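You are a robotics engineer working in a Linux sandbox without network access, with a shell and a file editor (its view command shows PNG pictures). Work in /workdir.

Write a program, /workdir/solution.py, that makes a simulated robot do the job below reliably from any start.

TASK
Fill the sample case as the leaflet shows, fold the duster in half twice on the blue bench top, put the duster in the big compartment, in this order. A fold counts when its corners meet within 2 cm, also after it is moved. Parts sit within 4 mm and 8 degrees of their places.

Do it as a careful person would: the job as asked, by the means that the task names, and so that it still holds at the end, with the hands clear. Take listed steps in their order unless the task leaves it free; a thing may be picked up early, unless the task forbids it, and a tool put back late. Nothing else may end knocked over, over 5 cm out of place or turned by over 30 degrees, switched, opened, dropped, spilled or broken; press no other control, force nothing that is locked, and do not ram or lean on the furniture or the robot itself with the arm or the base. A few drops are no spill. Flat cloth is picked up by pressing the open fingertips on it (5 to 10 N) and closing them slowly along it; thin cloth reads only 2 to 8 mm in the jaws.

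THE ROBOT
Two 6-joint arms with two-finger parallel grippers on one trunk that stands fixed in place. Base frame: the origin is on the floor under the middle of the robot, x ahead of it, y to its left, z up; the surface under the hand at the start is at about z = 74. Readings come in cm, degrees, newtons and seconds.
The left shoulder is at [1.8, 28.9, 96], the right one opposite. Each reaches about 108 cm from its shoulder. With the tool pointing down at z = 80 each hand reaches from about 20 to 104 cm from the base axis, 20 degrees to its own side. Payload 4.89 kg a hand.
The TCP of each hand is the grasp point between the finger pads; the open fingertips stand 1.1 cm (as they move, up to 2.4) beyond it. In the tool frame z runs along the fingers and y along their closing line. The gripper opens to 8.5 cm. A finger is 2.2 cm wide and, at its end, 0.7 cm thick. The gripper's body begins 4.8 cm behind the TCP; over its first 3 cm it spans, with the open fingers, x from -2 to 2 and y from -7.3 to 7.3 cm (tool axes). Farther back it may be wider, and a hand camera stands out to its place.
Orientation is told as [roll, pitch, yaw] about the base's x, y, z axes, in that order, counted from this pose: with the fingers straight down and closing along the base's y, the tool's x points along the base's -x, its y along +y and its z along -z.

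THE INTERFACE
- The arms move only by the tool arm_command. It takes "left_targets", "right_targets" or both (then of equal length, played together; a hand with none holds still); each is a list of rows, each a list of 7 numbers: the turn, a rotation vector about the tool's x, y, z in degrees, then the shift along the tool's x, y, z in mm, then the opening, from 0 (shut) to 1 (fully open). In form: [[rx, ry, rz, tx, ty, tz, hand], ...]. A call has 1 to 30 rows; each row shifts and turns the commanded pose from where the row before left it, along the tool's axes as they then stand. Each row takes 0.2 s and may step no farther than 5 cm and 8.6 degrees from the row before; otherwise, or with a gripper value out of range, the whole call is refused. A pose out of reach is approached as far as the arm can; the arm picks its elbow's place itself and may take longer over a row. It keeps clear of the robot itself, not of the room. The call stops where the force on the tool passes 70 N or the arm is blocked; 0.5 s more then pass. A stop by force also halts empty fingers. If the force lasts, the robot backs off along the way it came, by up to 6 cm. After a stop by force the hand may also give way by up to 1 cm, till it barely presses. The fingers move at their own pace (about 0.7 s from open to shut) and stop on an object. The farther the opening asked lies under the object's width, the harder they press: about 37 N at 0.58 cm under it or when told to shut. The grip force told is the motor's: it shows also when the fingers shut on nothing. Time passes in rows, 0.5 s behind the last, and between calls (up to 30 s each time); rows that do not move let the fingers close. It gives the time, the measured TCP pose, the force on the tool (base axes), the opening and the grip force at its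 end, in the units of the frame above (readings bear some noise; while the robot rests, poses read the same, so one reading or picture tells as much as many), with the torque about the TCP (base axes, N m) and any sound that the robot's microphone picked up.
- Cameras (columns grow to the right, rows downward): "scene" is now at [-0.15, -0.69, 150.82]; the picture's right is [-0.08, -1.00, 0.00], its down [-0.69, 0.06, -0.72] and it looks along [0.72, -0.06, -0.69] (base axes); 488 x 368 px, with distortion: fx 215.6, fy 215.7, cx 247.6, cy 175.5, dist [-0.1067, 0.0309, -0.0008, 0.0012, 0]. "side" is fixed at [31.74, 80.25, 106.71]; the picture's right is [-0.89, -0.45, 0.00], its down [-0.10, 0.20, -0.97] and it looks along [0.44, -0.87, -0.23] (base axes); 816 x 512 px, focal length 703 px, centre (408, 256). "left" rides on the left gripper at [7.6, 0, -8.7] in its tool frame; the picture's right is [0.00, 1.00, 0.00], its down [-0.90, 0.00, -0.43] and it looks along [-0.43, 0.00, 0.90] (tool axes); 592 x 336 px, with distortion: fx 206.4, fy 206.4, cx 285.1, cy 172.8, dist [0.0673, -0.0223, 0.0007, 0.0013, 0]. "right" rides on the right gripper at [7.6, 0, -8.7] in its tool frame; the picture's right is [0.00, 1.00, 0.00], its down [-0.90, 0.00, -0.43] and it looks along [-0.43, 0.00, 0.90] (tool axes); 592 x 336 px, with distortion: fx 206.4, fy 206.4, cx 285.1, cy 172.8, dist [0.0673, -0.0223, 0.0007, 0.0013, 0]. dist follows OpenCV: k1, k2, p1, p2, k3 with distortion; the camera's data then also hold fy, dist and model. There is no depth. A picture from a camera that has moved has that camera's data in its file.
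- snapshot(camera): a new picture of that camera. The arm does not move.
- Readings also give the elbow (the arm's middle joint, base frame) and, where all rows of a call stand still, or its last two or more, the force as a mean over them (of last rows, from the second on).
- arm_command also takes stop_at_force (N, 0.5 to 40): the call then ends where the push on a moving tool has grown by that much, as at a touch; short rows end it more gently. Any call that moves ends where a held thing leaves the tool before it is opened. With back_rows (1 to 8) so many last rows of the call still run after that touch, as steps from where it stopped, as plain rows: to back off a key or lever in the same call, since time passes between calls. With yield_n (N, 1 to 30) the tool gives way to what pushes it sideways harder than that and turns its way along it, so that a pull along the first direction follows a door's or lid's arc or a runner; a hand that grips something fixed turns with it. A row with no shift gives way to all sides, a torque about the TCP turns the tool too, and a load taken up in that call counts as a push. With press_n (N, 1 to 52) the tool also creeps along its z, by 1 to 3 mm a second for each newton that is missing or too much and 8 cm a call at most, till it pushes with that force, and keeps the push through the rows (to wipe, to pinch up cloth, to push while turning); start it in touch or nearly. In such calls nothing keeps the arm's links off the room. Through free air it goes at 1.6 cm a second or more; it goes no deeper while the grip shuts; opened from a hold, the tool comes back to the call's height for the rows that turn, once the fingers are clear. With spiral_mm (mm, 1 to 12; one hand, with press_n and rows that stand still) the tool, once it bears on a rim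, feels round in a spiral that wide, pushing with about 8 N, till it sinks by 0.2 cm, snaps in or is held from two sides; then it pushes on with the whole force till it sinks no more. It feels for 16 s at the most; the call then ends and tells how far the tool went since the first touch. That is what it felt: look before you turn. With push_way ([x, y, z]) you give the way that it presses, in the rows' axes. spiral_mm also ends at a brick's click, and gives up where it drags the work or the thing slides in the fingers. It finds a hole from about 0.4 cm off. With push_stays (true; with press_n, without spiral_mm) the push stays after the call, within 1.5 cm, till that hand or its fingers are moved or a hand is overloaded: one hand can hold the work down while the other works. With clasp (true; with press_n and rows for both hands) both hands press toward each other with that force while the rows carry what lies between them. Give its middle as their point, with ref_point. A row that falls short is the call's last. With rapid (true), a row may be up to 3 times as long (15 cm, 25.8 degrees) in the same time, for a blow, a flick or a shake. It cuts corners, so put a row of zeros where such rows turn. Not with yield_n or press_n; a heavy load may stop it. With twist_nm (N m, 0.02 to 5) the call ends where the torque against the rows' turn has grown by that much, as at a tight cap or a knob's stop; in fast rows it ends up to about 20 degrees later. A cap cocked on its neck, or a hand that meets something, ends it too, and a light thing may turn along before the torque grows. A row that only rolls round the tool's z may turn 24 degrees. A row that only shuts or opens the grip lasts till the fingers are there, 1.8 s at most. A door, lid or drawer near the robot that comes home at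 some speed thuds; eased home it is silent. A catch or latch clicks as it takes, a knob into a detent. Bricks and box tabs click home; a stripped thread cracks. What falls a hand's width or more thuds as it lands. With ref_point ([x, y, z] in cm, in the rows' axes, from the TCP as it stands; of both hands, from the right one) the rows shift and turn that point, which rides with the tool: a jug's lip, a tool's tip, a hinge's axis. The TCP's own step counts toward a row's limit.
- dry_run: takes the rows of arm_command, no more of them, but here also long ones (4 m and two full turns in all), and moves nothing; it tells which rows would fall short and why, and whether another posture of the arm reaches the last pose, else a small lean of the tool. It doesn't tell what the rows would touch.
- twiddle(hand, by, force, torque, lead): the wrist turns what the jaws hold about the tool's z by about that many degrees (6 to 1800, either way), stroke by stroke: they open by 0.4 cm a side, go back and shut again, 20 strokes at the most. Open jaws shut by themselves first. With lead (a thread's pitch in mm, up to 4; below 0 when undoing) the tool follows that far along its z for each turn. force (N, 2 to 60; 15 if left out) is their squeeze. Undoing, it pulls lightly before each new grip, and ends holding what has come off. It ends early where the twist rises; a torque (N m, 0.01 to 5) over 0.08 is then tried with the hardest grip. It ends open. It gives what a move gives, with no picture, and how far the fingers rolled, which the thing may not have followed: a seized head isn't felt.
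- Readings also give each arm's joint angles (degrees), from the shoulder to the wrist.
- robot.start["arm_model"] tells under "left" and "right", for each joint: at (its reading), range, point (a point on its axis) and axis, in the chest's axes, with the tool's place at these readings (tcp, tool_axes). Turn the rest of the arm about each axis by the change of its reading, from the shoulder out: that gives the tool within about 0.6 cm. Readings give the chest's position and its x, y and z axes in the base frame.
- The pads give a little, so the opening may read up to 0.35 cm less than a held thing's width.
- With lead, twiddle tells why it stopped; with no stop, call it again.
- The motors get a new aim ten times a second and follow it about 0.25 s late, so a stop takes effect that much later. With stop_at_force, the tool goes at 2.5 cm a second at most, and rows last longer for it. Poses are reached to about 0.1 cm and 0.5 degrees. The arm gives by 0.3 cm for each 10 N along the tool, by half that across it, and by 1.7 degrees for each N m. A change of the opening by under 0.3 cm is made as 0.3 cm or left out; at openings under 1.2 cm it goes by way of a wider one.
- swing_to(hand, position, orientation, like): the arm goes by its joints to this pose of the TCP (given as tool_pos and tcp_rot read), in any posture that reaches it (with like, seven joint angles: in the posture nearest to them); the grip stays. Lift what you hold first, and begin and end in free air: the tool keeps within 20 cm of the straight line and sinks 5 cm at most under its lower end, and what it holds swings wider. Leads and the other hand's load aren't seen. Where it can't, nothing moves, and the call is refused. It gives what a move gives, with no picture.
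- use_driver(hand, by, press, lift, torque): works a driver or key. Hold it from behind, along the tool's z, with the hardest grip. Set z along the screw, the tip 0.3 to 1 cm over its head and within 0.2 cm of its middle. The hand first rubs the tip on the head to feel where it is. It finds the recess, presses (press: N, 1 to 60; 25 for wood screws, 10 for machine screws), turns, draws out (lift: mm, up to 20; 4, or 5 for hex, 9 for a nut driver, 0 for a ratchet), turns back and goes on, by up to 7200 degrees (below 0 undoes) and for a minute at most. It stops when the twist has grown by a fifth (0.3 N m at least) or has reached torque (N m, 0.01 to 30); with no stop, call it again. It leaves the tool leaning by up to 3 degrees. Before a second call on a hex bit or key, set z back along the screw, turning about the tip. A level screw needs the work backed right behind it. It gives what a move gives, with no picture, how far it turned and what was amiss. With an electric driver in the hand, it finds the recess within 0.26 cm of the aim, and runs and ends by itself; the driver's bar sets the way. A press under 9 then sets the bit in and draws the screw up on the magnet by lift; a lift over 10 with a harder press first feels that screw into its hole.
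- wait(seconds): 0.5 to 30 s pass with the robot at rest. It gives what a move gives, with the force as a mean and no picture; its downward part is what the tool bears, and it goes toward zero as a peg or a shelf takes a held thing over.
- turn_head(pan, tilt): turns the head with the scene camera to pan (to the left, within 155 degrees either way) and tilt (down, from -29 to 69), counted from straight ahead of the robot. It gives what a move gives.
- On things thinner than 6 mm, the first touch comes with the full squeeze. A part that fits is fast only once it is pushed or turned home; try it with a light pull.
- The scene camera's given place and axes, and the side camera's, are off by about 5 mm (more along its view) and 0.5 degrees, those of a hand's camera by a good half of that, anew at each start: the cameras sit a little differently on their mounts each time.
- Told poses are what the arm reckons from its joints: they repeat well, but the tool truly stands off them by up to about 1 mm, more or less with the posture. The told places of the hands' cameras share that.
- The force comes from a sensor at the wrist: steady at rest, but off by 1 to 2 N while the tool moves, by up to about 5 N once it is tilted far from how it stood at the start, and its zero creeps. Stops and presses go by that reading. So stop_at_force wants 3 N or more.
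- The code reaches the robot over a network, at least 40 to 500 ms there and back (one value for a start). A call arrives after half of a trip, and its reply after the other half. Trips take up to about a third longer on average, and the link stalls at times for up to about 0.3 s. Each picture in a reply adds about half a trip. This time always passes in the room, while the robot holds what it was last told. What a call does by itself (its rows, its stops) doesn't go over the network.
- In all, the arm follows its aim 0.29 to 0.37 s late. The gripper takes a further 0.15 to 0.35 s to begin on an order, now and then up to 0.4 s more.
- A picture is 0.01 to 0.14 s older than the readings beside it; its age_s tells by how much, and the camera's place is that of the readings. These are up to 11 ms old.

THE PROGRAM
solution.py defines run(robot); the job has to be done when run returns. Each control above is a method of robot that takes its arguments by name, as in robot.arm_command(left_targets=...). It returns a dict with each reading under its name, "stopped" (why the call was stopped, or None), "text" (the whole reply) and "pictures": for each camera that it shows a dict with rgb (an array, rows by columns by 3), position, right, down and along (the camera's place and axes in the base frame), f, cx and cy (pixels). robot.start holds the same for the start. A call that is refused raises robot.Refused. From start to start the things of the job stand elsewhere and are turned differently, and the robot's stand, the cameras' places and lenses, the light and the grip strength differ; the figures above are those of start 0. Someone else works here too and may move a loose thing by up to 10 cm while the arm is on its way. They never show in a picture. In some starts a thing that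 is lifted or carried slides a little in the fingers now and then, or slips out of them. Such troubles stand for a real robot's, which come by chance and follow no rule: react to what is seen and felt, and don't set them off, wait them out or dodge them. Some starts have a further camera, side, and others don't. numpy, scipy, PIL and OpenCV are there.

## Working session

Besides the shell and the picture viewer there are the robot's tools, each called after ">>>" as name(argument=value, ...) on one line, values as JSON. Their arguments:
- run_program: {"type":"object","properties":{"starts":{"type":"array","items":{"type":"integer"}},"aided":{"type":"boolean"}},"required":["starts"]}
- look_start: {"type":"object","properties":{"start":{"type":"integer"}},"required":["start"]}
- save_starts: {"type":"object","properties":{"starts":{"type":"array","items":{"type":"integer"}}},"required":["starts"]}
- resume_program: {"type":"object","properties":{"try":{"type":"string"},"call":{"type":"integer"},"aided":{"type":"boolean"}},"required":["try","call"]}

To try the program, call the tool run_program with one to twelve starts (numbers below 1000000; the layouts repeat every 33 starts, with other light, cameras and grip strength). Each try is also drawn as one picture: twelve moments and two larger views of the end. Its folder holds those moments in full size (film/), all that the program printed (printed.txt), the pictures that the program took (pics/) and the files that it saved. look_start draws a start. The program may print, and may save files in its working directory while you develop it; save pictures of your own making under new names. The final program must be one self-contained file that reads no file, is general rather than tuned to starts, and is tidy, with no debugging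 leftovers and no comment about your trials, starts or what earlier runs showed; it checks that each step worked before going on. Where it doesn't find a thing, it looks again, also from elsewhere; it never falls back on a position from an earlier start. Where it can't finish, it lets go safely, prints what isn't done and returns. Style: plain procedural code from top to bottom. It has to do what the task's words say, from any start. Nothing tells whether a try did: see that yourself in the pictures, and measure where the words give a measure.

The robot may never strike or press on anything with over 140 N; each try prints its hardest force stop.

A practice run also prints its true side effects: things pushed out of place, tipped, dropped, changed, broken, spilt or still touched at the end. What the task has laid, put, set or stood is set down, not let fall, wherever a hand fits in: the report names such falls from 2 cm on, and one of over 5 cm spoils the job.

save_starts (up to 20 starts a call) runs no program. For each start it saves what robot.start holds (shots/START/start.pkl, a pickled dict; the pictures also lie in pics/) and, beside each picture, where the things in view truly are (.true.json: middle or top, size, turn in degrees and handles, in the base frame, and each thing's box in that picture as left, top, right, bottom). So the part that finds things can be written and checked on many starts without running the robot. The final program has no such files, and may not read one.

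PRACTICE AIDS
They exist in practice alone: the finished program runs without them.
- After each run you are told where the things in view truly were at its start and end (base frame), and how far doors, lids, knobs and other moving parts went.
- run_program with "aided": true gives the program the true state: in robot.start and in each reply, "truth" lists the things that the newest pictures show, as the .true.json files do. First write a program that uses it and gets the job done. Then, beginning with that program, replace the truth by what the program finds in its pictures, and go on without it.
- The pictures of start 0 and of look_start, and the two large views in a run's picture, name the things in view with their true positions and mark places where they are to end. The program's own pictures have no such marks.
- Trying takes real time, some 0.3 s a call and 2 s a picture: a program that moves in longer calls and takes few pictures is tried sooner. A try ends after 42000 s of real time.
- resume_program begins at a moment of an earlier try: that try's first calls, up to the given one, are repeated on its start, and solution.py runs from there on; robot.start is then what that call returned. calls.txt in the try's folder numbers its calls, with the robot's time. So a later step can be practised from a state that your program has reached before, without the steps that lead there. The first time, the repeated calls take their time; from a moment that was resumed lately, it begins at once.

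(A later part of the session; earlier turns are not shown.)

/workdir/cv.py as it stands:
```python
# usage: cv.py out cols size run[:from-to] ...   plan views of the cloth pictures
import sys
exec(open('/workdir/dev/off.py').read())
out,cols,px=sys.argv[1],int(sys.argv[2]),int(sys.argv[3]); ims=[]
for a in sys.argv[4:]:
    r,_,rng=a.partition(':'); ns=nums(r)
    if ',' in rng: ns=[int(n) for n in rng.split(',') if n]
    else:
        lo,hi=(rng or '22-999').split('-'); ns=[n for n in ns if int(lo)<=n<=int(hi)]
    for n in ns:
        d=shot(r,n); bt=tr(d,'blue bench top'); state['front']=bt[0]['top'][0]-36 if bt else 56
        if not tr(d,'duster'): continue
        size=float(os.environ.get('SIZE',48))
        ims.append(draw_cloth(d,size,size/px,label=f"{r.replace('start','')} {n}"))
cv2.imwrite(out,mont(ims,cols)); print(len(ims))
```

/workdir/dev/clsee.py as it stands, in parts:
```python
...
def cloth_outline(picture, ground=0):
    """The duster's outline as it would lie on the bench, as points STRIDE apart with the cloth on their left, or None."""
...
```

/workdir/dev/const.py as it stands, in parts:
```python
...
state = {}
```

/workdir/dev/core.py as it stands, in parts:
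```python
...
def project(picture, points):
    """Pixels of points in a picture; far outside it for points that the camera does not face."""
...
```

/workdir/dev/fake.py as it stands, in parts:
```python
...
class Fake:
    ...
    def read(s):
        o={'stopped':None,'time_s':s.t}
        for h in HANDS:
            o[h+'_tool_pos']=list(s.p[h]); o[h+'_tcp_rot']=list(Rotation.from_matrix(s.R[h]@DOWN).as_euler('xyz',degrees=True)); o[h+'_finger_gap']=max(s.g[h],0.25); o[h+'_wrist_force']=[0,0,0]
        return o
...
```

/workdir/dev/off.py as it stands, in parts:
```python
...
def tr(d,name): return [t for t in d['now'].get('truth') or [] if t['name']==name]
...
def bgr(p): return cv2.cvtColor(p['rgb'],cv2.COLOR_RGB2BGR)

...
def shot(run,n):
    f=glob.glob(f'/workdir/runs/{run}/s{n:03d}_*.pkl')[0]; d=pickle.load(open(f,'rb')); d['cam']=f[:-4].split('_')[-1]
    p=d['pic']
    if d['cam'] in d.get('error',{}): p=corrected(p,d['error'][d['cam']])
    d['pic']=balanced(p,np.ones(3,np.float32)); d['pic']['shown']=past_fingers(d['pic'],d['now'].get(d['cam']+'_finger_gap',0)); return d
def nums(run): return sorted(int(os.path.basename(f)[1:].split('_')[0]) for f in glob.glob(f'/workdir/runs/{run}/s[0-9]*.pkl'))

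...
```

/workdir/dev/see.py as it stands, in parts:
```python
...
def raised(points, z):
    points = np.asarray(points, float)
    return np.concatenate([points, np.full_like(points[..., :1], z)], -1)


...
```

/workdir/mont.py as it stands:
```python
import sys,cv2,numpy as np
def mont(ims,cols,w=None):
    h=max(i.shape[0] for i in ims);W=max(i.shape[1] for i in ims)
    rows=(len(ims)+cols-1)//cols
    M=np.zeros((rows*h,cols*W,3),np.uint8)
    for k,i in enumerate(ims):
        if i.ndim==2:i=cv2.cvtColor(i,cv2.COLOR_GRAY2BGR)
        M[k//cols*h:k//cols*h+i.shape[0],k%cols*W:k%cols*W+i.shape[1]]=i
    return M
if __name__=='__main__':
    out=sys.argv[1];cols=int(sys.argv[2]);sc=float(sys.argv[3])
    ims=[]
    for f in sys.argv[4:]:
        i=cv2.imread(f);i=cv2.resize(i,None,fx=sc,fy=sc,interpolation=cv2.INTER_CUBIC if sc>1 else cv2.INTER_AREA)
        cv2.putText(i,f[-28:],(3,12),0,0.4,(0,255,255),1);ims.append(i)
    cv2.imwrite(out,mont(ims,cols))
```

View /workdir/start0/pics/000_scene.png

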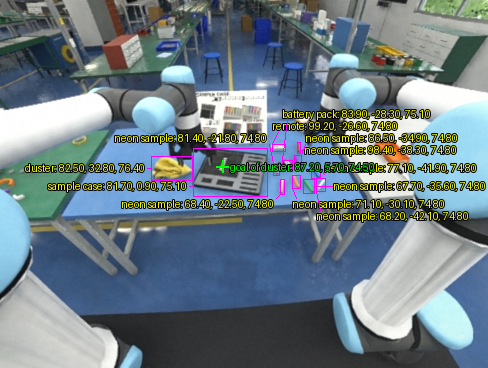

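```bash
cd /workdir; python3 tl.py $(cd runs; ls -d 013_*) | cut -c1-420; cat dev/off.py
```

```text
013_start10 [left 9.76 front 62.95 {'taut': 0}] L25 
  A0/0 box[20.77,14.51]0.72 p#28(0.32) e-1.9 e3.7 e-1.1 e3.9 e0.1 d3.6 t#48(0.2) e0.0 R55 d5.1 t#59(0.2) e2.6 e1.6 e0.6 R70 spread True L74 
  A1/0 box[29.41,24.8]0.92 L76 edge[60.77,28.76,0.53]28.28 slid L81 edge[60.89,28.97,-0.03]27.33 slid L86 edge[61.68,28.76,-0.11]28.83 slid L91 edge[61.93,28.55,1.09]28.6 slid L96 edge[61.85,28.6,2.41]27.92 slid fold 0 False L102 
  A2/0 box[29.9,13.09]0.89 p#105(0.24) side e8.3 e4.3 e-0.6 d3.0 t#117(0.2) e1.9 e1.7 e0.1 R128 d3.5 t#132(0.16) e3.5 e1.9 e0.1 R143 spread True L147 
  A3/0 box[30.02,23.52]0.92 L149 edge[61.19,29.93,1.58]28.36 slid L154 edge[61.78,28.44,-0.11]28.88 slid L159 edge[61.59,29.13,-0.87]28.68 slid L164 edge[62.03,28.59,0.39]28.82 slid L169 edge[62.25,28.58,1.36]29.03 slid fold 0 False L175 
  A4/0 box[30.06,10.42]0.95 p#178(0.36) side e10.1 e-0.3 d3.2 t#188(0.16) e0.8 e-0.5 R197 d3.4 t#201(0.2) e4.6 e1.6
013_start16 [left -6.07 front 58.0 {'taut': 1}] L23 
  A0/0 box[17.9,12.92]0.74 p#26(0.21) side e7.7 e2.4 e-0.4 d3.0 t#38(0.21) e4.4 e2.0 e0.6 R49 d4.7 t#53(0.21) taut25.3/20.7 e1.9 e1.9 e1.3 e0.2 R67 spread True L71 
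  A1/0 box[29.56,25.71]0.94 L73 edge[56.19,15.34,-1.04]28.31 slid L78 edge[57.12,12.7,-1.7]29.16 slid L83 edge[57.53,12.89,1.28]29.37 slid L88 edge[57.46,12.79,0.06]29.01 slid L93 edge[57.51,13.22,-0.48]28.91 slid fold 0 False L99 
  A2/0 box[29.64,10.44]0.96 p#102(0.81) side e7.5 e0.9 e0.6 d-0.7 spread False R115 L118 
  A3/0 box[17.12,16.17]0.76 p#121(0.27) e4.8 e2.0 e0.9 e-0.1 d3.3 t#135(0.21) e-0.5 R142 d3.1 t#146(0.21) taut25.9/21.5 e2.3 e1.8 e1.1 e0.3 R160 spread True L164 
  A4/0 box[29.59,29.06]0.93 L166 edge[55.86,11.64,0.83]28.37 slid L171 edge[56.37,13.68,-2.43]28.5 slid L176 edgeNone fold 0 False L179 
  A5/0 box[29.64,25.09]0.93 L181 edgeNone fold 0 False L184 
  A6/0 p#187(0.24) side e10.7 e1.7 e-0.0 d3.4 t#199(0.21) e4.9 e0.9 e-0.4 R210 d3.2 t#214(0.21) taut26.1/21.3 e2.5 e1.9 e1.5 e0.2 R228 spread True
013_start17 [left 14.69 front 63.0 {'taut': 0}] L25 
  A0/0 box[20.18,12.26]0.71 STOP 2 (left hand): the held thing left the tool p#28(0.0) R31 spread False L34 
  A1/0 box[22.22,11.47]0.74 p#37(0.16) side R40 spread False L43 
  A2/0 box[21.86,12.07]0.73 p#46(0.44) side e7.4 e-1.0 e2.9 e-0.9 e2.9 e-1.3 e3.2 e-1.4 e3.3 e-1.5 spread False R82 L85 
  A3/0 box[18.05,15.61]0.64 p#88(0.21) side e7.9 e3.5 e0.1 d3.5 t#100(0.21) e0.2 R107 d4.9 t#111(0.21) e4.0 e1.1 e0.3 R122 spread True L126 
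  A4/0 box[29.08,26.25]0.86 L128 edge[62.72,32.49,7.8]29.49 slid L133 edgeNone fold 0 False L136 
  A5/0 box[28.78,24.0]0.86 p#139(0.21) side e10.1 e0.8 d3.8 t#149(0.29) e-6.4 e3.4 e-1.3 e3.4 e-1.4 e3.3 e-1.4 e3.2 e-1.4 e3.3 spread False R185 L189 
  A6/0 box[31.2,12.6]0.72 p#192(0.16) R195 spread False L198 
  A7/0 box[30.86,13.25]0.7 p#201(0.16) R204 spread False L207 
  A8/0 box[30.71,13.39]0.7 p#210(0.29) e4.4
013_start18 [left 7.84 front 58.1 {'taut': 1}] L25 
  A0/0 box[16.85,14.64]0.74 p#28(0.48) e2.5 e1.0 e0.1 d3.5 t#40(0.24) e-2.0 e1.6 e0.4 R53 d3.5 t#57(0.36) taut22.4/21.1 e1.9 e1.6 e0.3 R69 spread True L73 
  A1/0 box[29.54,25.49]0.92 L75 edge[56.16,28.93,-1.61]28.66 slid L80 edge[56.13,26.49,-1.05]27.39 slid L85 edge[56.42,26.39,0.03]27.32 slid L90 edge[57.15,27.41,-1.02]28.62 slid L95 edge[57.65,26.74,-0.52]29.01 slid fold 0 False L101 
  A2/0 box[29.49,13.9]0.95 p#104(1.12) side e10.4 e0.6 d3.7 t#114(0.28) e0.3 R121 d4.4 t#125(0.2) taut20.4/20.1 e3.6 e1.3 e-0.9 e2.0 e0.6 R143 spread True L147 
  A3/0 box[28.58,28.46]0.83 L149 edge[58.21,25.85,11.85]28.9 slid L154 edge[56.15,26.17,0.84]27.11 slid L159 edgeNone fold 0 False L162 
  A4/0 box[27.67,23.6]0.82 p#165(0.28) side e9.4 e1.0 e-0.4 d2.9 t#177(0.2) e-0.9 e1.6 e0.3 R190 d5.0 t#194(0.32) taut20.2/20.2 e2.7 e1.6 e0.7 R206 spread True
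013_start2 [left 8.24 front 63.1 {'taut': 0}] L25 
  A0/0 box[19.67,11.83]0.73 p#28(0.27) side e4.2 e1.6 e0.8 d4.3 t#40(0.27) e-0.4 R47 d3.1 t#51(0.27) e3.0 e-0.7 R60 spread True L64 
  A1/0 box[27.98,27.95]0.53 p#67(0.31) side e3.8 e3.8 e1.5 e-0.8 d2.8 t#81(0.27) e-8.2 e1.6 e0.3 R94 d5.9 t#98(0.47) e-13.4 e0.6 R109 spread True L113 L116 L119 L122 L125 L128 
  A2/0 box[21.8,15.6]0.93 spread False L131 L134 L137 L140 L143 
  A3/0 box[21.78,15.76]0.93 spread False L146 L149 L152 L155 L158 
  A4/0 box[21.9,15.71]0.92 spread False L161 L164 L167 L170 L173 
  A5/0 box[21.72,15.72]0.93 spread False
013_start20 [left -14.06 front 58.05 {'taut': 0}] L23 
  A0/0 box[19.89,12.25]0.7 p#26(0.21) e6.4 e2.3 e1.4 e-1.2 e2.2 e1.1 e-1.1 e2.4 e0.1 d3.2 t#54(0.21) e4.2 e1.6 e0.5 R65 d4.1 t#69(0.21) e1.5 e1.2 e1.0 e0.6 R82 spread True L86 
  A1/0 box[29.71,22.59]0.92 L88 edge[57.18,4.16,-0.91]29.08 slid L93 edge[57.12,5.12,-0.11]29.03 slid L98 edge[57.16,4.99,0.47]29.08 slid L103 edge[57.53,5.09,-0.62]29.1 slid L108 edge[57.89,5.36,-0.55]28.87 slid fold 0 False L114 
  A2/0 box[29.76,4.32]0.98 p#117(0.28) side e7.0 e1.1 e2.2 e1.0 e-0.3 d3.2 t#133(0.17) e-2.4 e2.7 e-0.3 R146 d3.2 t#150(0.21) e2.8 e1.7 e1.4 e0.4 R163 spread True L167 
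  A3/0 box[29.52,28.92]0.95 L169 edge[55.77,4.69,-0.45]28.64 slid L174 edge[55.93,4.97,-0.27]27.61 slid L179 edge[69.05,19.22,-86.39]26.35 slid L184 edgeNone fold 0 False L187 
  A4/0 box[29.21,28.35]0.71 p#190(0.24) side e9.5 e1.2 e1.8 e0.9 e-0.7 d2.8 t#206(0.21)
013_start25 [left 12.67 front 63.0 {'taut': 1}] L25 
  A0/0 box[19.09,13.09]0.69 p#28(0.4) e-7.0 e2.1 e0.7 d3.1 t#42(0.2) e-2.2 e2.3 e0.9 e-0.8 R57 d3.7 t#61(0.32) taut24.4/21.4 e4.1 e0.8 R71 spread True L75 
  A1/0 box[29.33,27.43]0.95 L77 edge[75.24,47.61,-90.8]27.73 slid L82 edge[66.99,34.84,-25.5]26.06 slid L87 edgeNone fold 0 False L90 
  A2/0 box[28.38,28.21]0.65 p#93(0.24) side e9.8 e1.3 e1.1 e1.1 e0.2 d3.6 t#109(0.16) e-0.2 R116 d4.8 t#120(0.2) taut20.5/20.1 e4.5 e0.2 R130 spread True L134 
  A3/0 box[28.63,25.12]0.81 p#137(0.2) side e10.3 e1.9 e0.7 d4.0 t#149(0.16) e3.7 e2.3 e-0.8 R160 d3.2 t#164(0.2) taut25.8/20.9 e5.2 e-0.4 R174 spread True L178 
  A4/0 box[29.65,29.52]0.97 L180 edge[61.14,32.04,-0.57]29.34 slid L185 edge[60.13,31.59,1.94]27.63 slid L190 edge[60.24,31.82,3.03]26.42 slid L195 edge[73.66,44.75,-87.44]27.81 slid L200 edgeNone fold 0 False L203 
  A5/0 box[28.66,28.44]0.66
013_start4 [left 18.14 front 58.0 {'taut': 1}] L25 
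  A0/0 box[19.58,14.01]0.81 p#28(0.53) e5.0 e0.5 d4.0 t#38(0.2) e-5.3 e2.0 e0.8 e0.2 R53 d4.1 t#57(0.23) taut19.8/20.0 e4.4 e0.5 R67 spread True L71 
  A1/0 box[27.68,24.61]0.82 p#74(0.23) side e9.0 e2.9 e0.5 d3.9 t#86(0.2) e2.0 e0.8 e0.1 R97 d3.7 t#101(0.2) taut20.6/20.6 e3.8 e1.8 e-0.4 R113 spread True L117 
  A2/0 box[26.4,26.27]0.89 L119 edge[57.05,37.18,4.65]26.76 slid L124 edgeNone fold 0 False L127 
  A3/0 box[25.73,23.47]0.9 p#130(0.99) side e8.0 e0.1 d-9.5 spread False R141 L144 
  A4/0 box[18.36,14.24]0.75 p#147(0.26) e9.8 e-0.6 d2.8 t#157(0.33) e1.3 e0.8 e0.2 R168 d4.2 t#172(4.92) ! spread False R179 L182 
  A5/0 box[19.63,16.48]0.71 p#185(0.2) side e11.9 e2.3 e1.7 e0.9 e0.2 d3.3 t#201(0.36) e1.5 e1.5 e1.3 e0.5 R214 d3.9 t#218(0.2)
013_start6 [left 16.93 front 58.05 {'taut': 0}] L25 
  A0/0 box[20.95,11.7]0.7 p#28(0.36) e2.3 e0.8 d4.2 t#38(0.2) e0.0 R45 d3.5 t#49(0.2) e2.8 e2.3 e0.5 R60 spread True L64 
  A1/0 box[29.69,28.93]0.9 L66 edge[57.33,34.57,5.47]28.96 slid L71 edge[56.37,36.02,0.06]28.08 slid L76 edge[56.68,36.55,-0.78]27.84 slid L81 edge[57.57,35.45,-0.02]28.67 slid L86 edge[57.65,36.01,-0.18]28.9 slid fold 0 False L92 
  A2/0 box[29.27,14.9]0.96 p#95(0.24) side e10.1 e2.1 e2.1 e1.4 e-0.5 d3.0 t#111(0.2) e1.4 e-0.2 R120 d3.5 t#124(0.2) e1.8 e2.2 e0.9 e0.5 R137 spread True L141 
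  A3/0 box[29.62,28.9]0.93 L143 edge[56.51,34.14,-1.51]29.5 slid L148 edge[56.8,36.3,-0.78]29.18 slid L153 edge[56.66,36.29,-0.76]28.89 slid L158 edge[56.94,36.28,-2.06]28.7 slid L163 edge[57.87,36.02,0.28]29.71 slid fold 0 False L169 L172 
  A4/0 box[21.24,5.16]0.88 STOP 2 (right hand): the held thing left the tool p#175(0.0) R178 spread False L181 
  A5/0 box[21.36,7.2]0.9 p#184(0.29) side e-19.9 e-10.4 e-10.2 e-10.4 e-10.2 e-10.4 e-10.1
013_start7 [left 9.87 front 58.0 {'taut': 1}] L25 
  A0/0 box[18.77,15.06]0.74 p#28(0.28) e-0.1 d3.5 t#36(0.2) e-5.7 e1.8 e1.9 e1.9 e0.6 R53 d4.2 t#57(0.2) taut24.0/20.7 e3.8 e2.1 e-1.1 e2.5 e-0.3 R75 spread True L79 
  A1/0 box[29.41,26.05]0.88 L81 edge[69.29,18.98,80.73]28.51 slid L86 edge[61.85,26.38,18.48]26.71 slid L91 edgeNone fold 0 False L94 L97 
  A2/0 box[21.48,6.72]0.9 STOP 2 (right hand): the held thing left the tool p#100(0.0) R103 spread False L106 
  A3/0 box[21.36,8.4]0.89 p#109(0.28) STOP 14 (right hand): the held thing left the tool ! spread False L115 
  A4/0 box[20.32,12.82]0.98 p#118(0.28) side e-9.0 e1.1 e-0.3 d2.8 t#132(4.12) STOP 8 (right hand): the force on the tool passed its spread False ! STOP 2 (right hand): the force on the tool passed its STOP 2 (left hand): the force on the tool passed its R138 L142 
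  A5/0 box[19.36,13.72]0.84 p#145(0.28) side e-9.3 e1.1 e-0.4 d2.6 t#159(3.77) STOP 8 (right hand): the force on the tool passed its spread False STOP 3 (left hand): the held thing left the tool ! STOP 2 (right hand): the held thing left the tool R165 L169
013_start8 [left 15.8 front 58.0 {'taut': 0}] L25 
  A0/0 box[20.06,11.6]0.69 p#28(0.35) e-5.2 e4.3 e1.5 e-0.4 d3.1 t#44(0.16) e-4.6 e1.2 e0.3 R57 d3.5 t#61(4.86) ! spread False R68 L71 
  A1/0 box[19.37,15.28]0.74 p#74(0.35) e9.9 e1.1 e-0.7 d2.8 t#86(0.19) e-10.7 e-1.7 e-1.2 e-1.1 e-1.1 e-1.6 e-1.5 e-1.0 e-1.0 e-1.2 spread False R132 L136 
  A2/0 box[39.98,16.36]0.72 p#139(0.26) side e9.2 e3.2 e1.2 e0.2 d3.7 t#153(0.19) e-0.4 R160 d4.4 t#164(0.19) e4.5 e0.1 R173 spread True L177 
  A3/0 box[29.79,24.56]0.8 p#180(0.19) side e9.6 e0.8 e-0.5 d3.0 t#192(0.16) e3.8 e2.3 e-0.7 R203 d2.9
013_start9 [left 15.34 front 58.0 {'taut': 1}] L25 
  A0/0 box[20.81,14.5]0.72 p#28(0.31) e-5.2 e3.0 e1.2 e-0.3 d3.4 t#44(0.19) e-3.5 e2.3 e0.8 e-0.4 R59 d4.0 t#63(0.19) taut21.8/20.9 e1.9 e1.8 e1.4 e0.9 e0.3 R79 spread True L83 
  A1/0 box[29.11,28.75]0.93 L85 edge[55.87,34.67,1.12]27.91 slid L90 edge[69.7,47.44,-91.14]27.85 slid L95 edgeNone fold 0 False L98 
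  A2/0 box[28.74,28.73]0.66 p#101(0.24) side e8.1 e2.5 e2.0 e0.1 d3.6 t#115(0.19) e-6.0 e1.4 e1.3 e0.3 R130 d4.6 t#134(0.29) taut24.3/20.2 e1.2 e0.2 R144 spread True L148 
  A3/0 box[29.02,26.54]0.79 L150 edge[60.43,30.05,22.36]28.92 slid L155 edge[56.16,33.67,2.45]27.73 slid L160 edge[56.41,34.56,1.01]27.91 slid L165 edge[57.05,34.47,0.94]28.79 slid L170 edge[57.48,34.42,0.3]28.85 slid fold 0 False L176 
  A4/0 box[28.92,14.52]0.65 p#179(0.19) e9.8 e1.5 e1.2 e0.9 e0.2 d3.7 t#195(0.17) e0.7 R202 d4.4 t#206(0.24) taut20.1/20.0 e3.5 e1.3 e0.3 R218 spread True L222 
  A5/0 box[29.0,28.36]0.87 L224 edge[56.39,35.55,2.85]29.24 slid L229 edge[55.66,33.62,2.9]27.36
import pickle,glob,os,sys,time
sys.path.insert(0,'/workdir')
from mont import mont
exec(open('/workdir/dev/const.py').read()); exec(open('/workdir/dev/core.py').read()); exec(open('/workdir/dev/see.py').read()); exec(open('/workdir/dev/parts.py').read())
exec(open('/workdir/dev/clsee.py').read())
def log(*a): pass
np.set_printoptions(precision=2,suppress=True,linewidth=200)
DEBUG=0
def shots(run,n=999):
    out=[]; G={}
    for f in sorted(glob.glob(f'/workdir/runs/{run}/s[0-9]*.pkl'),key=lambda f:int(os.path.basename(f)[1:].split('_')[0])):
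        d=pickle.load(open(f,'rb')); d['cam']=f[:-4].split('_')[-1]; d['file']=os.path.basename(f); out.append(d)
        if len(out)<=n: d['pic']=balanced(d['pic'],G.get(d['cam'],np.ones(3,np.float32))); G[d['cam']]=d['pic']['gain']; d['pic']['shown']=past_fingers(d['pic'],d['now'].get(d['cam']+'_finger_gap',0))
    return out
def tr(d,name): return [t for t in d['now'].get('truth') or [] if t['name']==name]
def tcase(d):
    t=[t for t in tr(d,'sample case') if t['centre'][0]>60]; return np.array(t[0]['centre'][:2]+[t[0]['yaw']],float) if t else None
def bgr(p): return cv2.cvtColor(p['rgb'],cv2.COLOR_RGB2BGR)

def tparts(d):
    out={}
    st=tr(d,'neon sample')
    if len(st)==8: out.update(zip(STICKS,st))
    for n in PARTS[8:]:
        if tr(d,n): out[n]=tr(d,n)[0]
    return out
def shot(run,n):
    f=glob.glob(f'/workdir/runs/{run}/s{n:03d}_*.pkl')[0]; d=pickle.load(open(f,'rb')); d['cam']=f[:-4].split('_')[-1]
    p=d['pic']
    if d['cam'] in d.get('error',{}): p=corrected(p,d['error'][d['cam']])
    d['pic']=balanced(p,np.ones(3,np.float32)); d['pic']['shown']=past_fingers(d['pic'],d['now'].get(d['cam']+'_finger_gap',0)); return d
def nums(run): return sorted(int(os.path.basename(f)[1:].split('_')[0]) for f in glob.glob(f'/workdir/runs/{run}/s[0-9]*.pkl'))

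def draw_cloth(d,size=48,cell=0.16,label='',centre=None,z=74.2):
    t=(tr(d,'duster') or [None])[0]; state.setdefault('front',56); ol=cloth_outline(d['pic'])
    c=centre if centre is not None else (ol.max(0)+ol.min(0))/2 if ol is not None else np.array(t['centre'][:2])
    o=c-size/2; im=plan_view(d['pic'],bgr(d['pic']),o,(size+.001,size+.001),cell,z); P=lambda p:tuple(int(v) for v in ((np.array(p[:2])-o)[::-1]/cell))
    if ol is not None:
        for k in cloth_corners(ol):
            col=(0,120,0) if squareness(k)>0.4 else (90,90,90)
            for e,r in zip(k['edges'],k['runs']): cv2.line(im,P(k['tip']),P(k['tip']+e*min(r,4)),col,1)
            cv2.putText(im,'%d/%.1f'%(k['angle'],squareness(k)),P(k['tip']-heading(k['inward'])*2+(0,-2)),0,0.33,(255,255,255),1)
    if t:
        for k,p in enumerate(t['own_corners']):
            cv2.circle(im,P(p),3,(0,0,255),1); cv2.putText(im,f'{k}',P(np.array(p[:2])+0.8),0,0.35,(0,0,255),1)
    cv2.putText(im,f"{label} {t and t['lies_open']}",(3,12),0,0.4,(255,255,255),1)
    return im
```

```bash
cd /workdir; python3 cv.py tmp/a.png 5 300 013_start10:74,147 013_start16:71,164 013_start17:126, 013_start18:73,147 013_start2:64, 013_start20:86,167 013_start25:75,134,178 013_start4:71,117 013_start6:64,141 013_start7:79, 013_start8:177, 013_start9:83,148,222 ; grep -n "released #109" -B22 runs/013_start2/log.txt | cut -c1-330
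```

```text
22
69-head #85 t 203.3 real 1674  ([[71.5, 40.2, 74.3], [66.5, 38.0, 76.2], [69.7, 39.0, 79.9], [74.9, 15.8, 83.4]], 0.18, 83.4)
70-   excess 12 -8.24
71-brought #87 t 208.4 real 1784 l [57.0, 39.7, 107.1, -90.2, 0.2, -24.8] F [1.7, -1.7, -1.9] gap 0.31 r [57.1, 14.3, 106.8, 90.0, 0.0, 39.8] F [-2.3, 0.9, -1.3] gap 0.23  ([[55.6, 40.1, 98.3], [56.2, 40.3, 91.2], [51.7, 39.1, 104.7], [56.9, 16.0, 108.5]], 0.19, 108.5)
72-brought #88 t 211.4 real 1860 l [66.1, 39.7, 82.2, -89.9, 0.1, -25.1] F [1.1, -1.7, -1.9] gap 0.27 r [66.0, 14.3, 81.8, 90.0, 0.0, 40.4] F [-2.7, 0.4, -0.8] gap 0.23  ([[62.8, 40.4, 74.2], [59.5, 38.1, 70.5], [60.8, 39.1, 79.6], [65.8, 15.9, 83.4]], 0.17, 83.4)
73-head #89 t 211.4 real 1875  ([[62.7, 40.3, 74.2], [59.5, 38.0, 70.4], [60.8, 39.1, 79.7], [65.9, 15.9, 83.4]], 0.17, 83.4)
74-   excess 3 1.6
75-brought #90 t 214.0 real 1923 l [67.7, 39.7, 82.1, -89.8, 0.1, -25.1] F [1.1, -2.1, -1.7] gap 0.27 r [67.8, 14.2, 81.8, 90.1, 0.0, 39.9] F [-2.3, 1.3, -1.2] gap 0.23  ([[63.3, 40.3, 75.0], [59.0, 38.3, 72.5], [62.3, 39.0, 79.7], [67.6, 15.9, 83.4]], 0.18, 83.4)
76-head #91 t 214.0 real 1935  ([[63.3, 40.3, 75.0], [59.0, 38.3, 72.4], [62.3, 39.0, 79.7], [67.6, 15.9, 83.5]], 0.18, 83.5)
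77-   excess 4.6 0.28
78-released #94 t 219.8 real 2035 l [67.6, 43.1, 87.0, -90.1, -0.3, -24.8] F [0.5, -0.7, -1.6] gap 4.49  ([[60.0, 38.1, 73.7], [59.3, 36.3, 70.6], [61.1, 37.4, 74.3], [67.6, 15.9, 83.5]], 0.23, 83.5)
79-head #95 t 219.8 real 2045  ([[60.0, 38.1, 73.7], [59.3, 36.3, 70.6], [61.1, 37.4, 74.3], [67.6, 15.9, 83.5]], 0.23, 83.5)
80-   tail [56.68, 34.38] angle 46 inward 0 [5.8, 3.8] depth 5.92
81-scooped #97 t 226.9 real 2142 l [62.7, 34.7, 77.8, -95.6, 59.3, -11.9] F [2.0, -0.8, -0.1] gap 6.47  ([[60.8, 38.5, 76.4], [60.1, 37.5, 75.1], [62.2, 37.7, 76.4], [67.6, 15.9, 83.5]], 0.23, 83.5)
82-taken #98 t 230.7 real 2189 l [60.6, 34.9, 75.7, -96.4, 60.2, -12.4] F [3.5, -0.7, 10.8] gap 0.47  ([[60.5, 38.9, 75.8], [60.5, 37.5, 74.2], [61.8, 38.1, 75.6], [67.6, 15.9, 83.5]], 0.25, 83.5)
83-brought #100 t 235.7 real 2268 l [57.0, 39.6, 107.1, -90.0, 0.4, -40.6] F [2.0, -8.6, -2.7] gap 0.39 r [57.1, 15.0, 106.9, 90.1, -0.1, 40.4] F [-2.0, 7.9, -0.4] gap 0.23  ([[57.2, 43.1, 105.2], [55.8, 41.6, 105.2], [57.4, 41.8, 104.5], [56.9, 16.7, 108.6]], 0.14, 108.6)
84-brought #101 t 239.5 real 2311 l [80.1, 39.7, 81.8, -89.9, -0.0, -40.1] F [1.1, -12.7, -2.3] gap 0.39 r [80.0, 14.8, 81.8, 90.1, -0.2, 40.2] F [-1.9, 11.3, -0.4] gap 0.23  ([[80.6, 43.2, 80.0], [79.0, 41.8, 79.9], [80.7, 41.9, 79.2], [79.9, 16.5, 83.5]], 0.19, 83.5)
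85-head #102 t 239.5 real 2318  ([[80.5, 43.2, 79.9], [78.9, 41.8, 79.9], [80.7, 41.9, 79.2], [79.9, 16.5, 83.4]], 0.19, 83.4)
86-   excess 17 -13.4
87-brought #104 t 244.7 real 2374 l [57.1, 39.6, 106.9, -90.1, -0.2, -39.8] F [1.9, -9.5, -2.8] gap 0.39 r [57.2, 14.9, 106.8, 90.0, 0.3, 40.0] F [-1.9, 8.7, -0.4] gap 0.23  ([[57.4, 43.2, 105.1], [56.0, 41.7, 105.0], [57.5, 41.8, 104.3], [57.0, 16.5, 108.5]], 0.13, 108.5)
88-brought #105 t 247.8 real 2418 l [66.1, 39.7, 81.8, -90.0, -0.1, -40.2] F [1.6, -16.2, -2.5] gap 0.39 r [65.9, 14.7, 81.8, 90.0, -0.4, 40.0] F [-1.8, 14.8, -0.4] gap 0.23  ([[66.6, 43.3, 79.9], [64.9, 41.8, 79.9], [66.6, 41.9, 79.1], [65.7, 16.3, 83.5]], 0.18, 83.5)
89-head #106 t 247.8 real 2435  ([[66.6, 43.3, 79.9], [65.0, 41.9, 79.9], [66.7, 41.9, 79.1], [65.7, 16.4, 83.5]], 0.18, 83.5)
90-   excess 3 0.64
91:released #109 t 255.6 real 2579 l [66.1, 45.4, 85.3, -89.6, -0.1, -39.7] F [1.4, -0.2, -2.2] gap 4.49 r [66.0, 9.1, 85.3, 89.6, -0.1, 39.3] F [-2.2, -0.3, -1.7] gap 4.52  ([[58.3, 10.5, 0.1], [69.0, 24.2, 0.3], [68.5, 45.2, 0.3], [51.9, 35.5, 0.1]], 0.61, 2.8)
```

View /workdir/tmp/a.png

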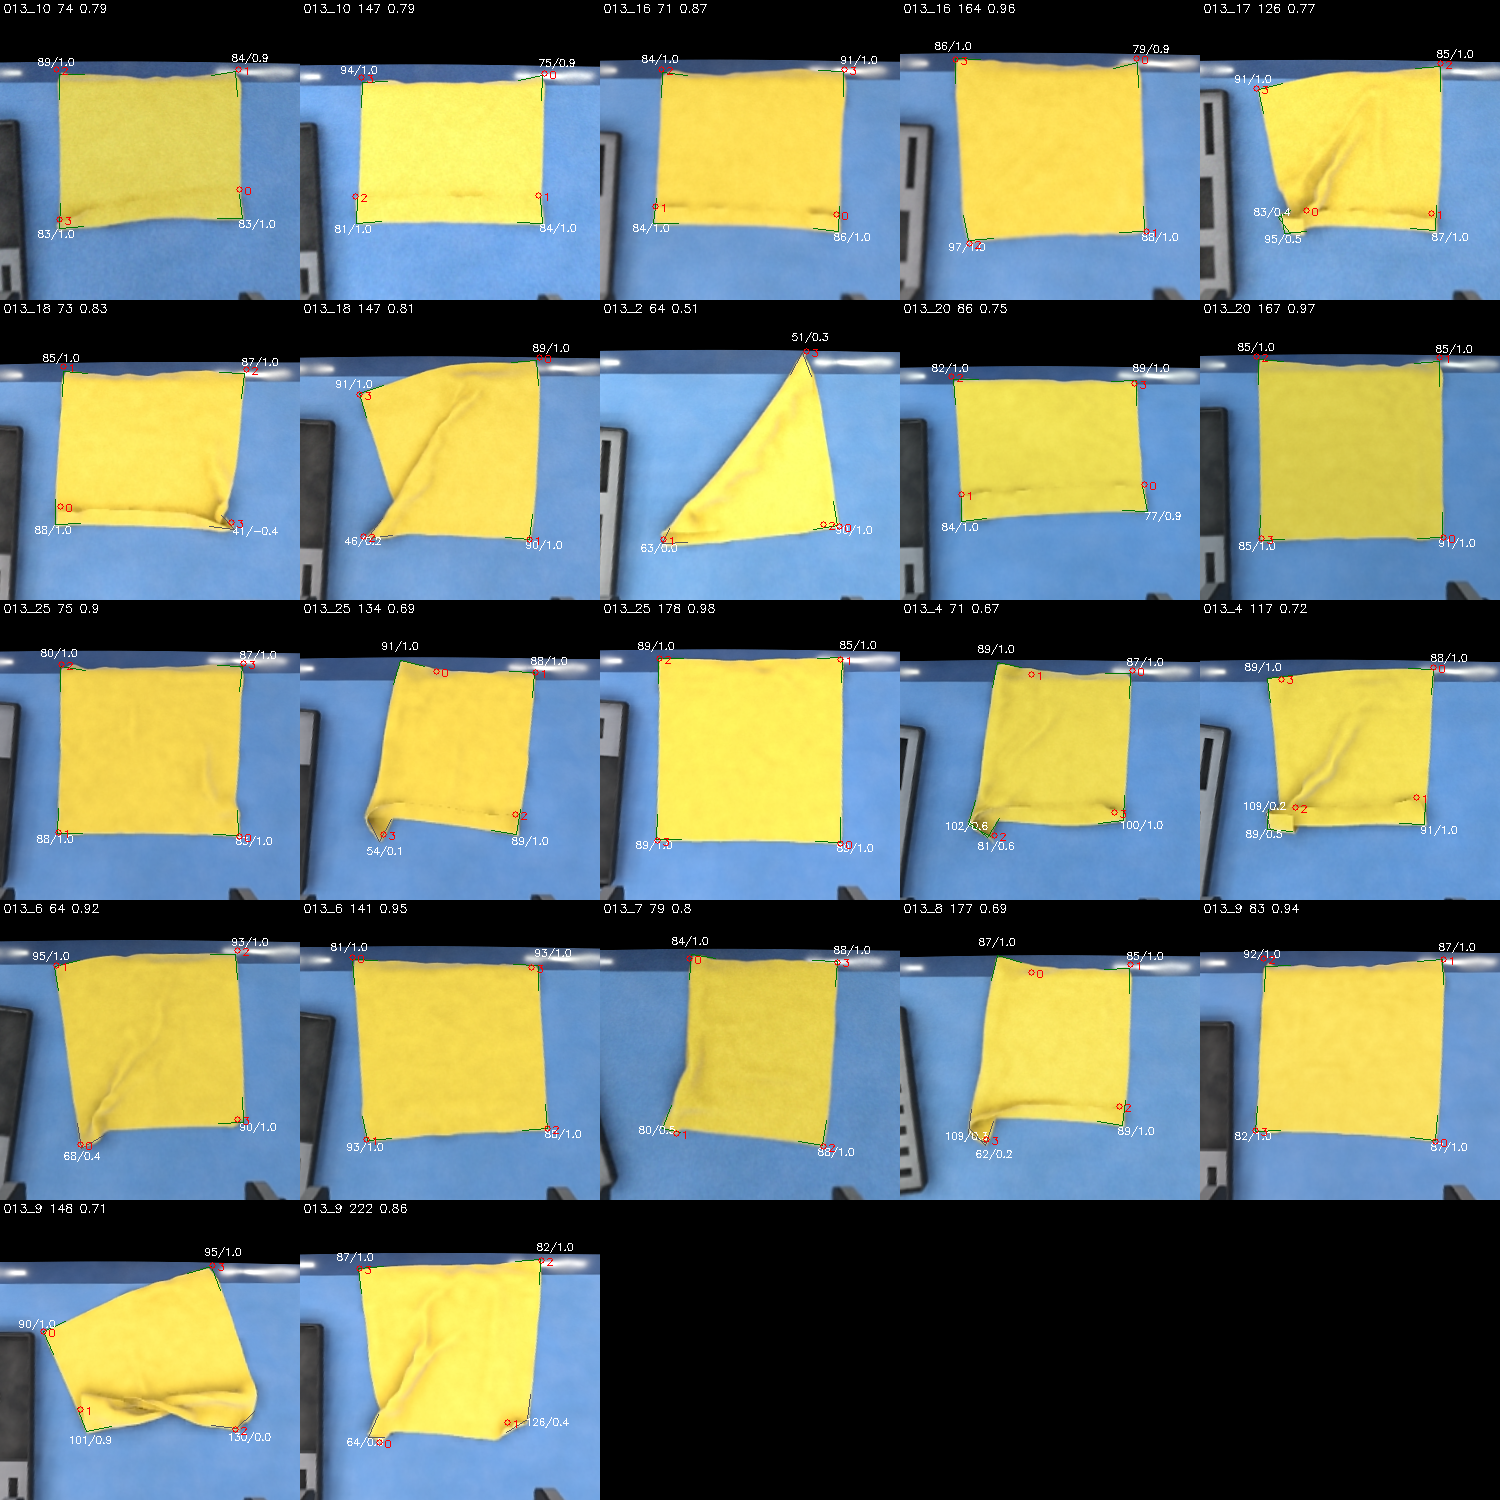

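```bash
cd /workdir; cat > dev/t17.py <<'E'
exec(open('/workdir/dev/off.py').read())
import re
for r,ns in {'10':(74,76,81,86,147),'16':(71,73,78,164,166,171),'18':(73,75,80),'20':(86,88,167,169,174),'25':(75,178,180,185,190),'6':(64,141,143),'9':(83,85,90)}.items():
    run='013_start'+r
    allnums=nums(run)
    for n in ns:
        d=shot(run,n); state['front']=front=d['front']; t=tr(d,'duster')[0]; C=np.array(t['own_corners']); tf=tr(d,'blue bench top')[0]['top'][0]-36 if tr(d,'blue bench top') else front
        ol=cloth_outline(d['pic']); C=C[np.argsort(C[:,0])[:2]]; C=C[np.argsort(-C[:,1])]
        band=ol[abs(ol[:,0]-front-1)<0.3]; ys=band[:,1].max(),band[:,1].min()
        outs=[front-ol[abs(ol[:,1]-(y-s*2.6))<1.1,0].min() for y,s in zip(ys,(1,-1))]
        h=shot(run,n-1) if n-1 in allnums else None
        prev=max(k for k in allnums if k<n); dh=shot(run,prev); app=''
        if dh['cam']=='scene':
            oh=cloth_outline(dh['pic']); app=np.array([front-oh[abs(oh[:,1]-(y-s*2.6))<1.5,0].min() for y,s in zip(ys,(1,-1))])
        print(r,n,'cam',d['pic']['position']-[front,np.mean(ys),74],'true out',front-C[:,0],'down',74.2-C[:,2],'dy',C[:,1]-ys,'w %.1f'%(ys[0]-ys[1]),'outs',np.array(outs),app)
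E
python3 dev/t17.py
```

```text
10 74 cam [ 6.63 -3.06 41.56] true out [1.85 1.95] down [2.  2.4] dy [-0.28 -0.32] w 29.2 outs [1.47 1.13] [3.88 3.99]
10 76 cam [-6.37 -0.12 34.01] true out [1.85 1.95] down [2.  2.4] dy [-0.24 -0.4 ] w 29.0 outs [2.19 2.07] 
10 81 cam [-6.33 -0.24 34.09] true out [1.55 1.85] down [3.3 3.8] dy [-0.11 -0.37] w 29.0 outs [1.95 2.19] 
10 86 cam [-6.26 -0.06 34.12] true out [0.85 1.25] down [4.8 5. ] dy [-0.27 -0.51] w 29.2 outs [1.35 1.71] 
10 147 cam [ 6.78 -3.77 41.51] true out [1.75 1.05] down [2.2 2.9] dy [ 0.09 -0.08] w 29.1 outs [1.13 0.51] [3.63 3.63]
16 71 cam [ 6.79 -5.17 40.79] true out [1.4 1.4] down [1.2 2.9] dy [-0.09  0.01] w 29.3 outs [1.08 1.08] [2.88 3.72]
16 73 cam [-6.12 -2.28 33.48] true out [1.4 1.4] down [1.2 2.9] dy [-0.08  0.  ] w 29.3 outs [1.68 2.04] 
16 78 cam [-6.02  0.18 33.5 ] true out [0.3 1.3] down [4.3 3.6] dy [-0.34 -0.28] w 29.2 outs [0.91 2.04] 
16 164 cam [ 6.89 -2.48 40.88] true out [2.  1.7] down [2.8 0.1] dy [-0.49 -0.06] w 29.4 outs [1.2 1.8] [3.84 3.  ]
16 166 cam [-6.15  0.6  33.37] true out [2.  1.7] down [2.8 0.1] dy [-0.54 -0.02] w 29.5 outs [2.28 2.04] 
16 171 cam [-6.1  -0.54 33.46] true out [1.2 2.1] down [4.3 2.4] dy [-0.33  0.17] w 29.4 outs [1.68 2.28] 
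18 73 cam [ 6.99 -4.5  40.53] true out [1.7 2.2] down [0.7 2.4] dy [0.46 0.32] w 29.2 outs [1.28 1.42] [1.88 3.82]
18 75 cam [-6.06 -1.56 32.92] true out [1.7 2.2] down [0.7 2.4] dy [0.5  0.24] w 29.0 outs [1.78 2.38] 
18 80 cam [-6.01  0.42 33.03] true out [1.7 2. ] down [4.1 3.3] dy [ 0.35 -0.07] w 28.7 outs [1.84 2.14] 
20 86 cam [ 6.85 -2.34 41.19] true out [-0.15  1.05] down [4.2 2.9] dy [-0.34 -0.38] w 29.2 outs [0.29 0.53] [6.53 6.65]
20 88 cam [-6.17  0.71 33.75] true out [-0.15  1.05] down [4.2 2.9] dy [-0.38 -0.35] w 29.2 outs [0.89 1.49] 
20 167 cam [ 6.92 -3.   41.4 ] true out [2.25 2.35] down [1.4 1.4] dy [-0.36 -0.14] w 29.5 outs [1.61 1.73] [3.53 3.77]
20 169 cam [-6.07 -0.06 33.81] true out [2.25 2.35] down [1.4 1.4] dy [-0.35 -0.25] w 29.4 outs [2.24 2.33] 
20 174 cam [-6.18 -0.36 33.78] true out [2.15 2.25] down [2.9 3.1] dy [-0.43 -0.11] w 29.5 outs [2.3  2.33] 
25 75 cam [ 6.24 -4.86 41.63] true out [1.4 1.3] down [1.5 3.2] dy [0.18 0.14] w 29.2 outs [1.16 1.04] [3.16 4.2 ]
25 178 cam [ 6.32 -3.32 41.57] true out [1.8 2. ] down [-1.4 -0.2] dy [-0.3   0.06] w 29.4 outs [2.12 2.  ] [2.38 2.62]
25 180 cam [-6.72 -0.3  34.12] true out [1.8 2. ] down [-1.4 -0.2] dy [-0.29  0.11] w 29.4 outs [2.02 2.12] 
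25 185 cam [-6.76 -0.12 34.2 ] true out [2.8 2.1] down [2.2 2.5] dy [-0.31  0.11] w 29.5 outs [3.08 2.29] 
25 190 cam [-6.8  -0.18 34.15] true out [2.9 1.7] down [2.9 4. ] dy [-0.29 -0.03] w 29.2 outs [3.2  2.08] 
6 64 cam [ 6.26 -1.74 41.51] true out [ 1.95 -0.45] down [ 2.8 -0.5] dy [0.18 0.1 ] w 28.9 outs [1.37 0.32] [3.89 0.99]
6 141 cam [ 6.35 -1.36 41.4 ] true out [0.25 1.85] down [2.8 1.1] dy [-1.13 -0.13] w 29.6 outs [0.77 1.49] [3.55 3.29]
6 143 cam [-6.7   1.32 33.72] true out [0.25 1.85] down [2.8 1.1] dy [-1.1  -0.18] w 29.5 outs [1.71 1.97] 
9 83 cam [ 6.51 -2.94 41.16] true out [2.  2.1] down [1.1 2.7] dy [0.01 0.03] w 28.9 outs [1.8  0.88] [3.48 3.27]
9 85 cam [-6.54 -0.3  33.85] true out [2.  2.1] down [1.1 2.7] dy [-0.06 -0.04] w 28.9 outs [2.4  2.01] 
9 90 cam [-6.6   0.24 33.83] true out [1.8 1.6] down [2.9 4.4] dy [-0.16  0.31] w 29.3 outs [2.27 1.8 ] 
```

```bash
cd /workdir; grep "== box" runs/013_start2/log.txt runs/013_start7/log.txt runs/013_start6/log.txt | cut -c1-120; cat > dev/t18.py <<'E'
exec(open('/workdir/dev/off.py').read())
ims=[]
for r,n in (('2',128),('7',97),('6',172),('7',142)):
    d=shot('013_start'+r,n); state['front']=d['front']; im=bgr(d['pic']).copy(); ol=cloth_outline(d['pic'])
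    if ol is not None: cv2.polylines(im,[np.int32(project(d['pic'],raised(ol,74.2)))],True,(0,0,255),1)
    ims.append(im)
cv2.imwrite('tmp/a.png',mont(ims,2))
E
python3 dev/t18.py
```

```text
runs/013_start2/log.txt:== box 0 [82.5, 24.13, 128.65] [19.67, 11.83] 0.73
runs/013_start2/log.txt:== box 0 [75.84, 26.17, 98.0] [27.98, 27.95] 0.53
runs/013_start2/log.txt:== box 0 [96.18, -105.31, 0.0] [21.8, 15.6] 0.93
runs/013_start2/log.txt:== box 0 [96.2, -105.37, 179.53] [21.78, 15.76] 0.93
runs/013_start2/log.txt:== box 0 [96.14, -105.33, 179.55] [21.9, 15.71] 0.92
runs/013_start2/log.txt:== box 0 [96.22, -105.34, 0.0] [21.72, 15.72] 0.93
runs/013_start7/log.txt:== box 0 [83.7, 26.6, 100.99] [18.77, 15.06] 0.74
runs/013_start7/log.txt:== box 0 [70.27, 30.96, 174.89] [29.41, 26.05] 0.88
runs/013_start7/log.txt:== box 0 [91.06, -100.41, 0.0] [21.48, 6.72] 0.9
runs/013_start7/log.txt:== box 0 [91.6, -99.63, 0.0] [21.36, 8.4] 0.89
runs/013_start7/log.txt:== box 0 [64.59, 16.34, 95.75] [20.32, 12.82] 0.98
runs/013_start7/log.txt:== box 0 [61.42, 51.7, 157.53] [19.36, 13.72] 0.84
runs/013_start6/log.txt:== box 0 [85.09, 28.95, 124.59] [20.95, 11.7] 0.7
runs/013_start6/log.txt:== box 0 [70.83, 36.32, 7.63] [29.69, 28.93] 0.9
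runs/013_start6/log.txt:== box 0 [65.22, 35.85, 90.48] [29.27, 14.9] 0.96
runs/013_start6/log.txt:== box 0 [70.17, 35.0, 93.53] [29.62, 28.9] 0.93
runs/013_start6/log.txt:== box 0 [91.18, -89.78, 0.0] [21.24, 5.16] 0.88
runs/013_start6/log.txt:== box 0 [91.36, -88.78, 0.0] [21.36, 7.2] 0.9
```

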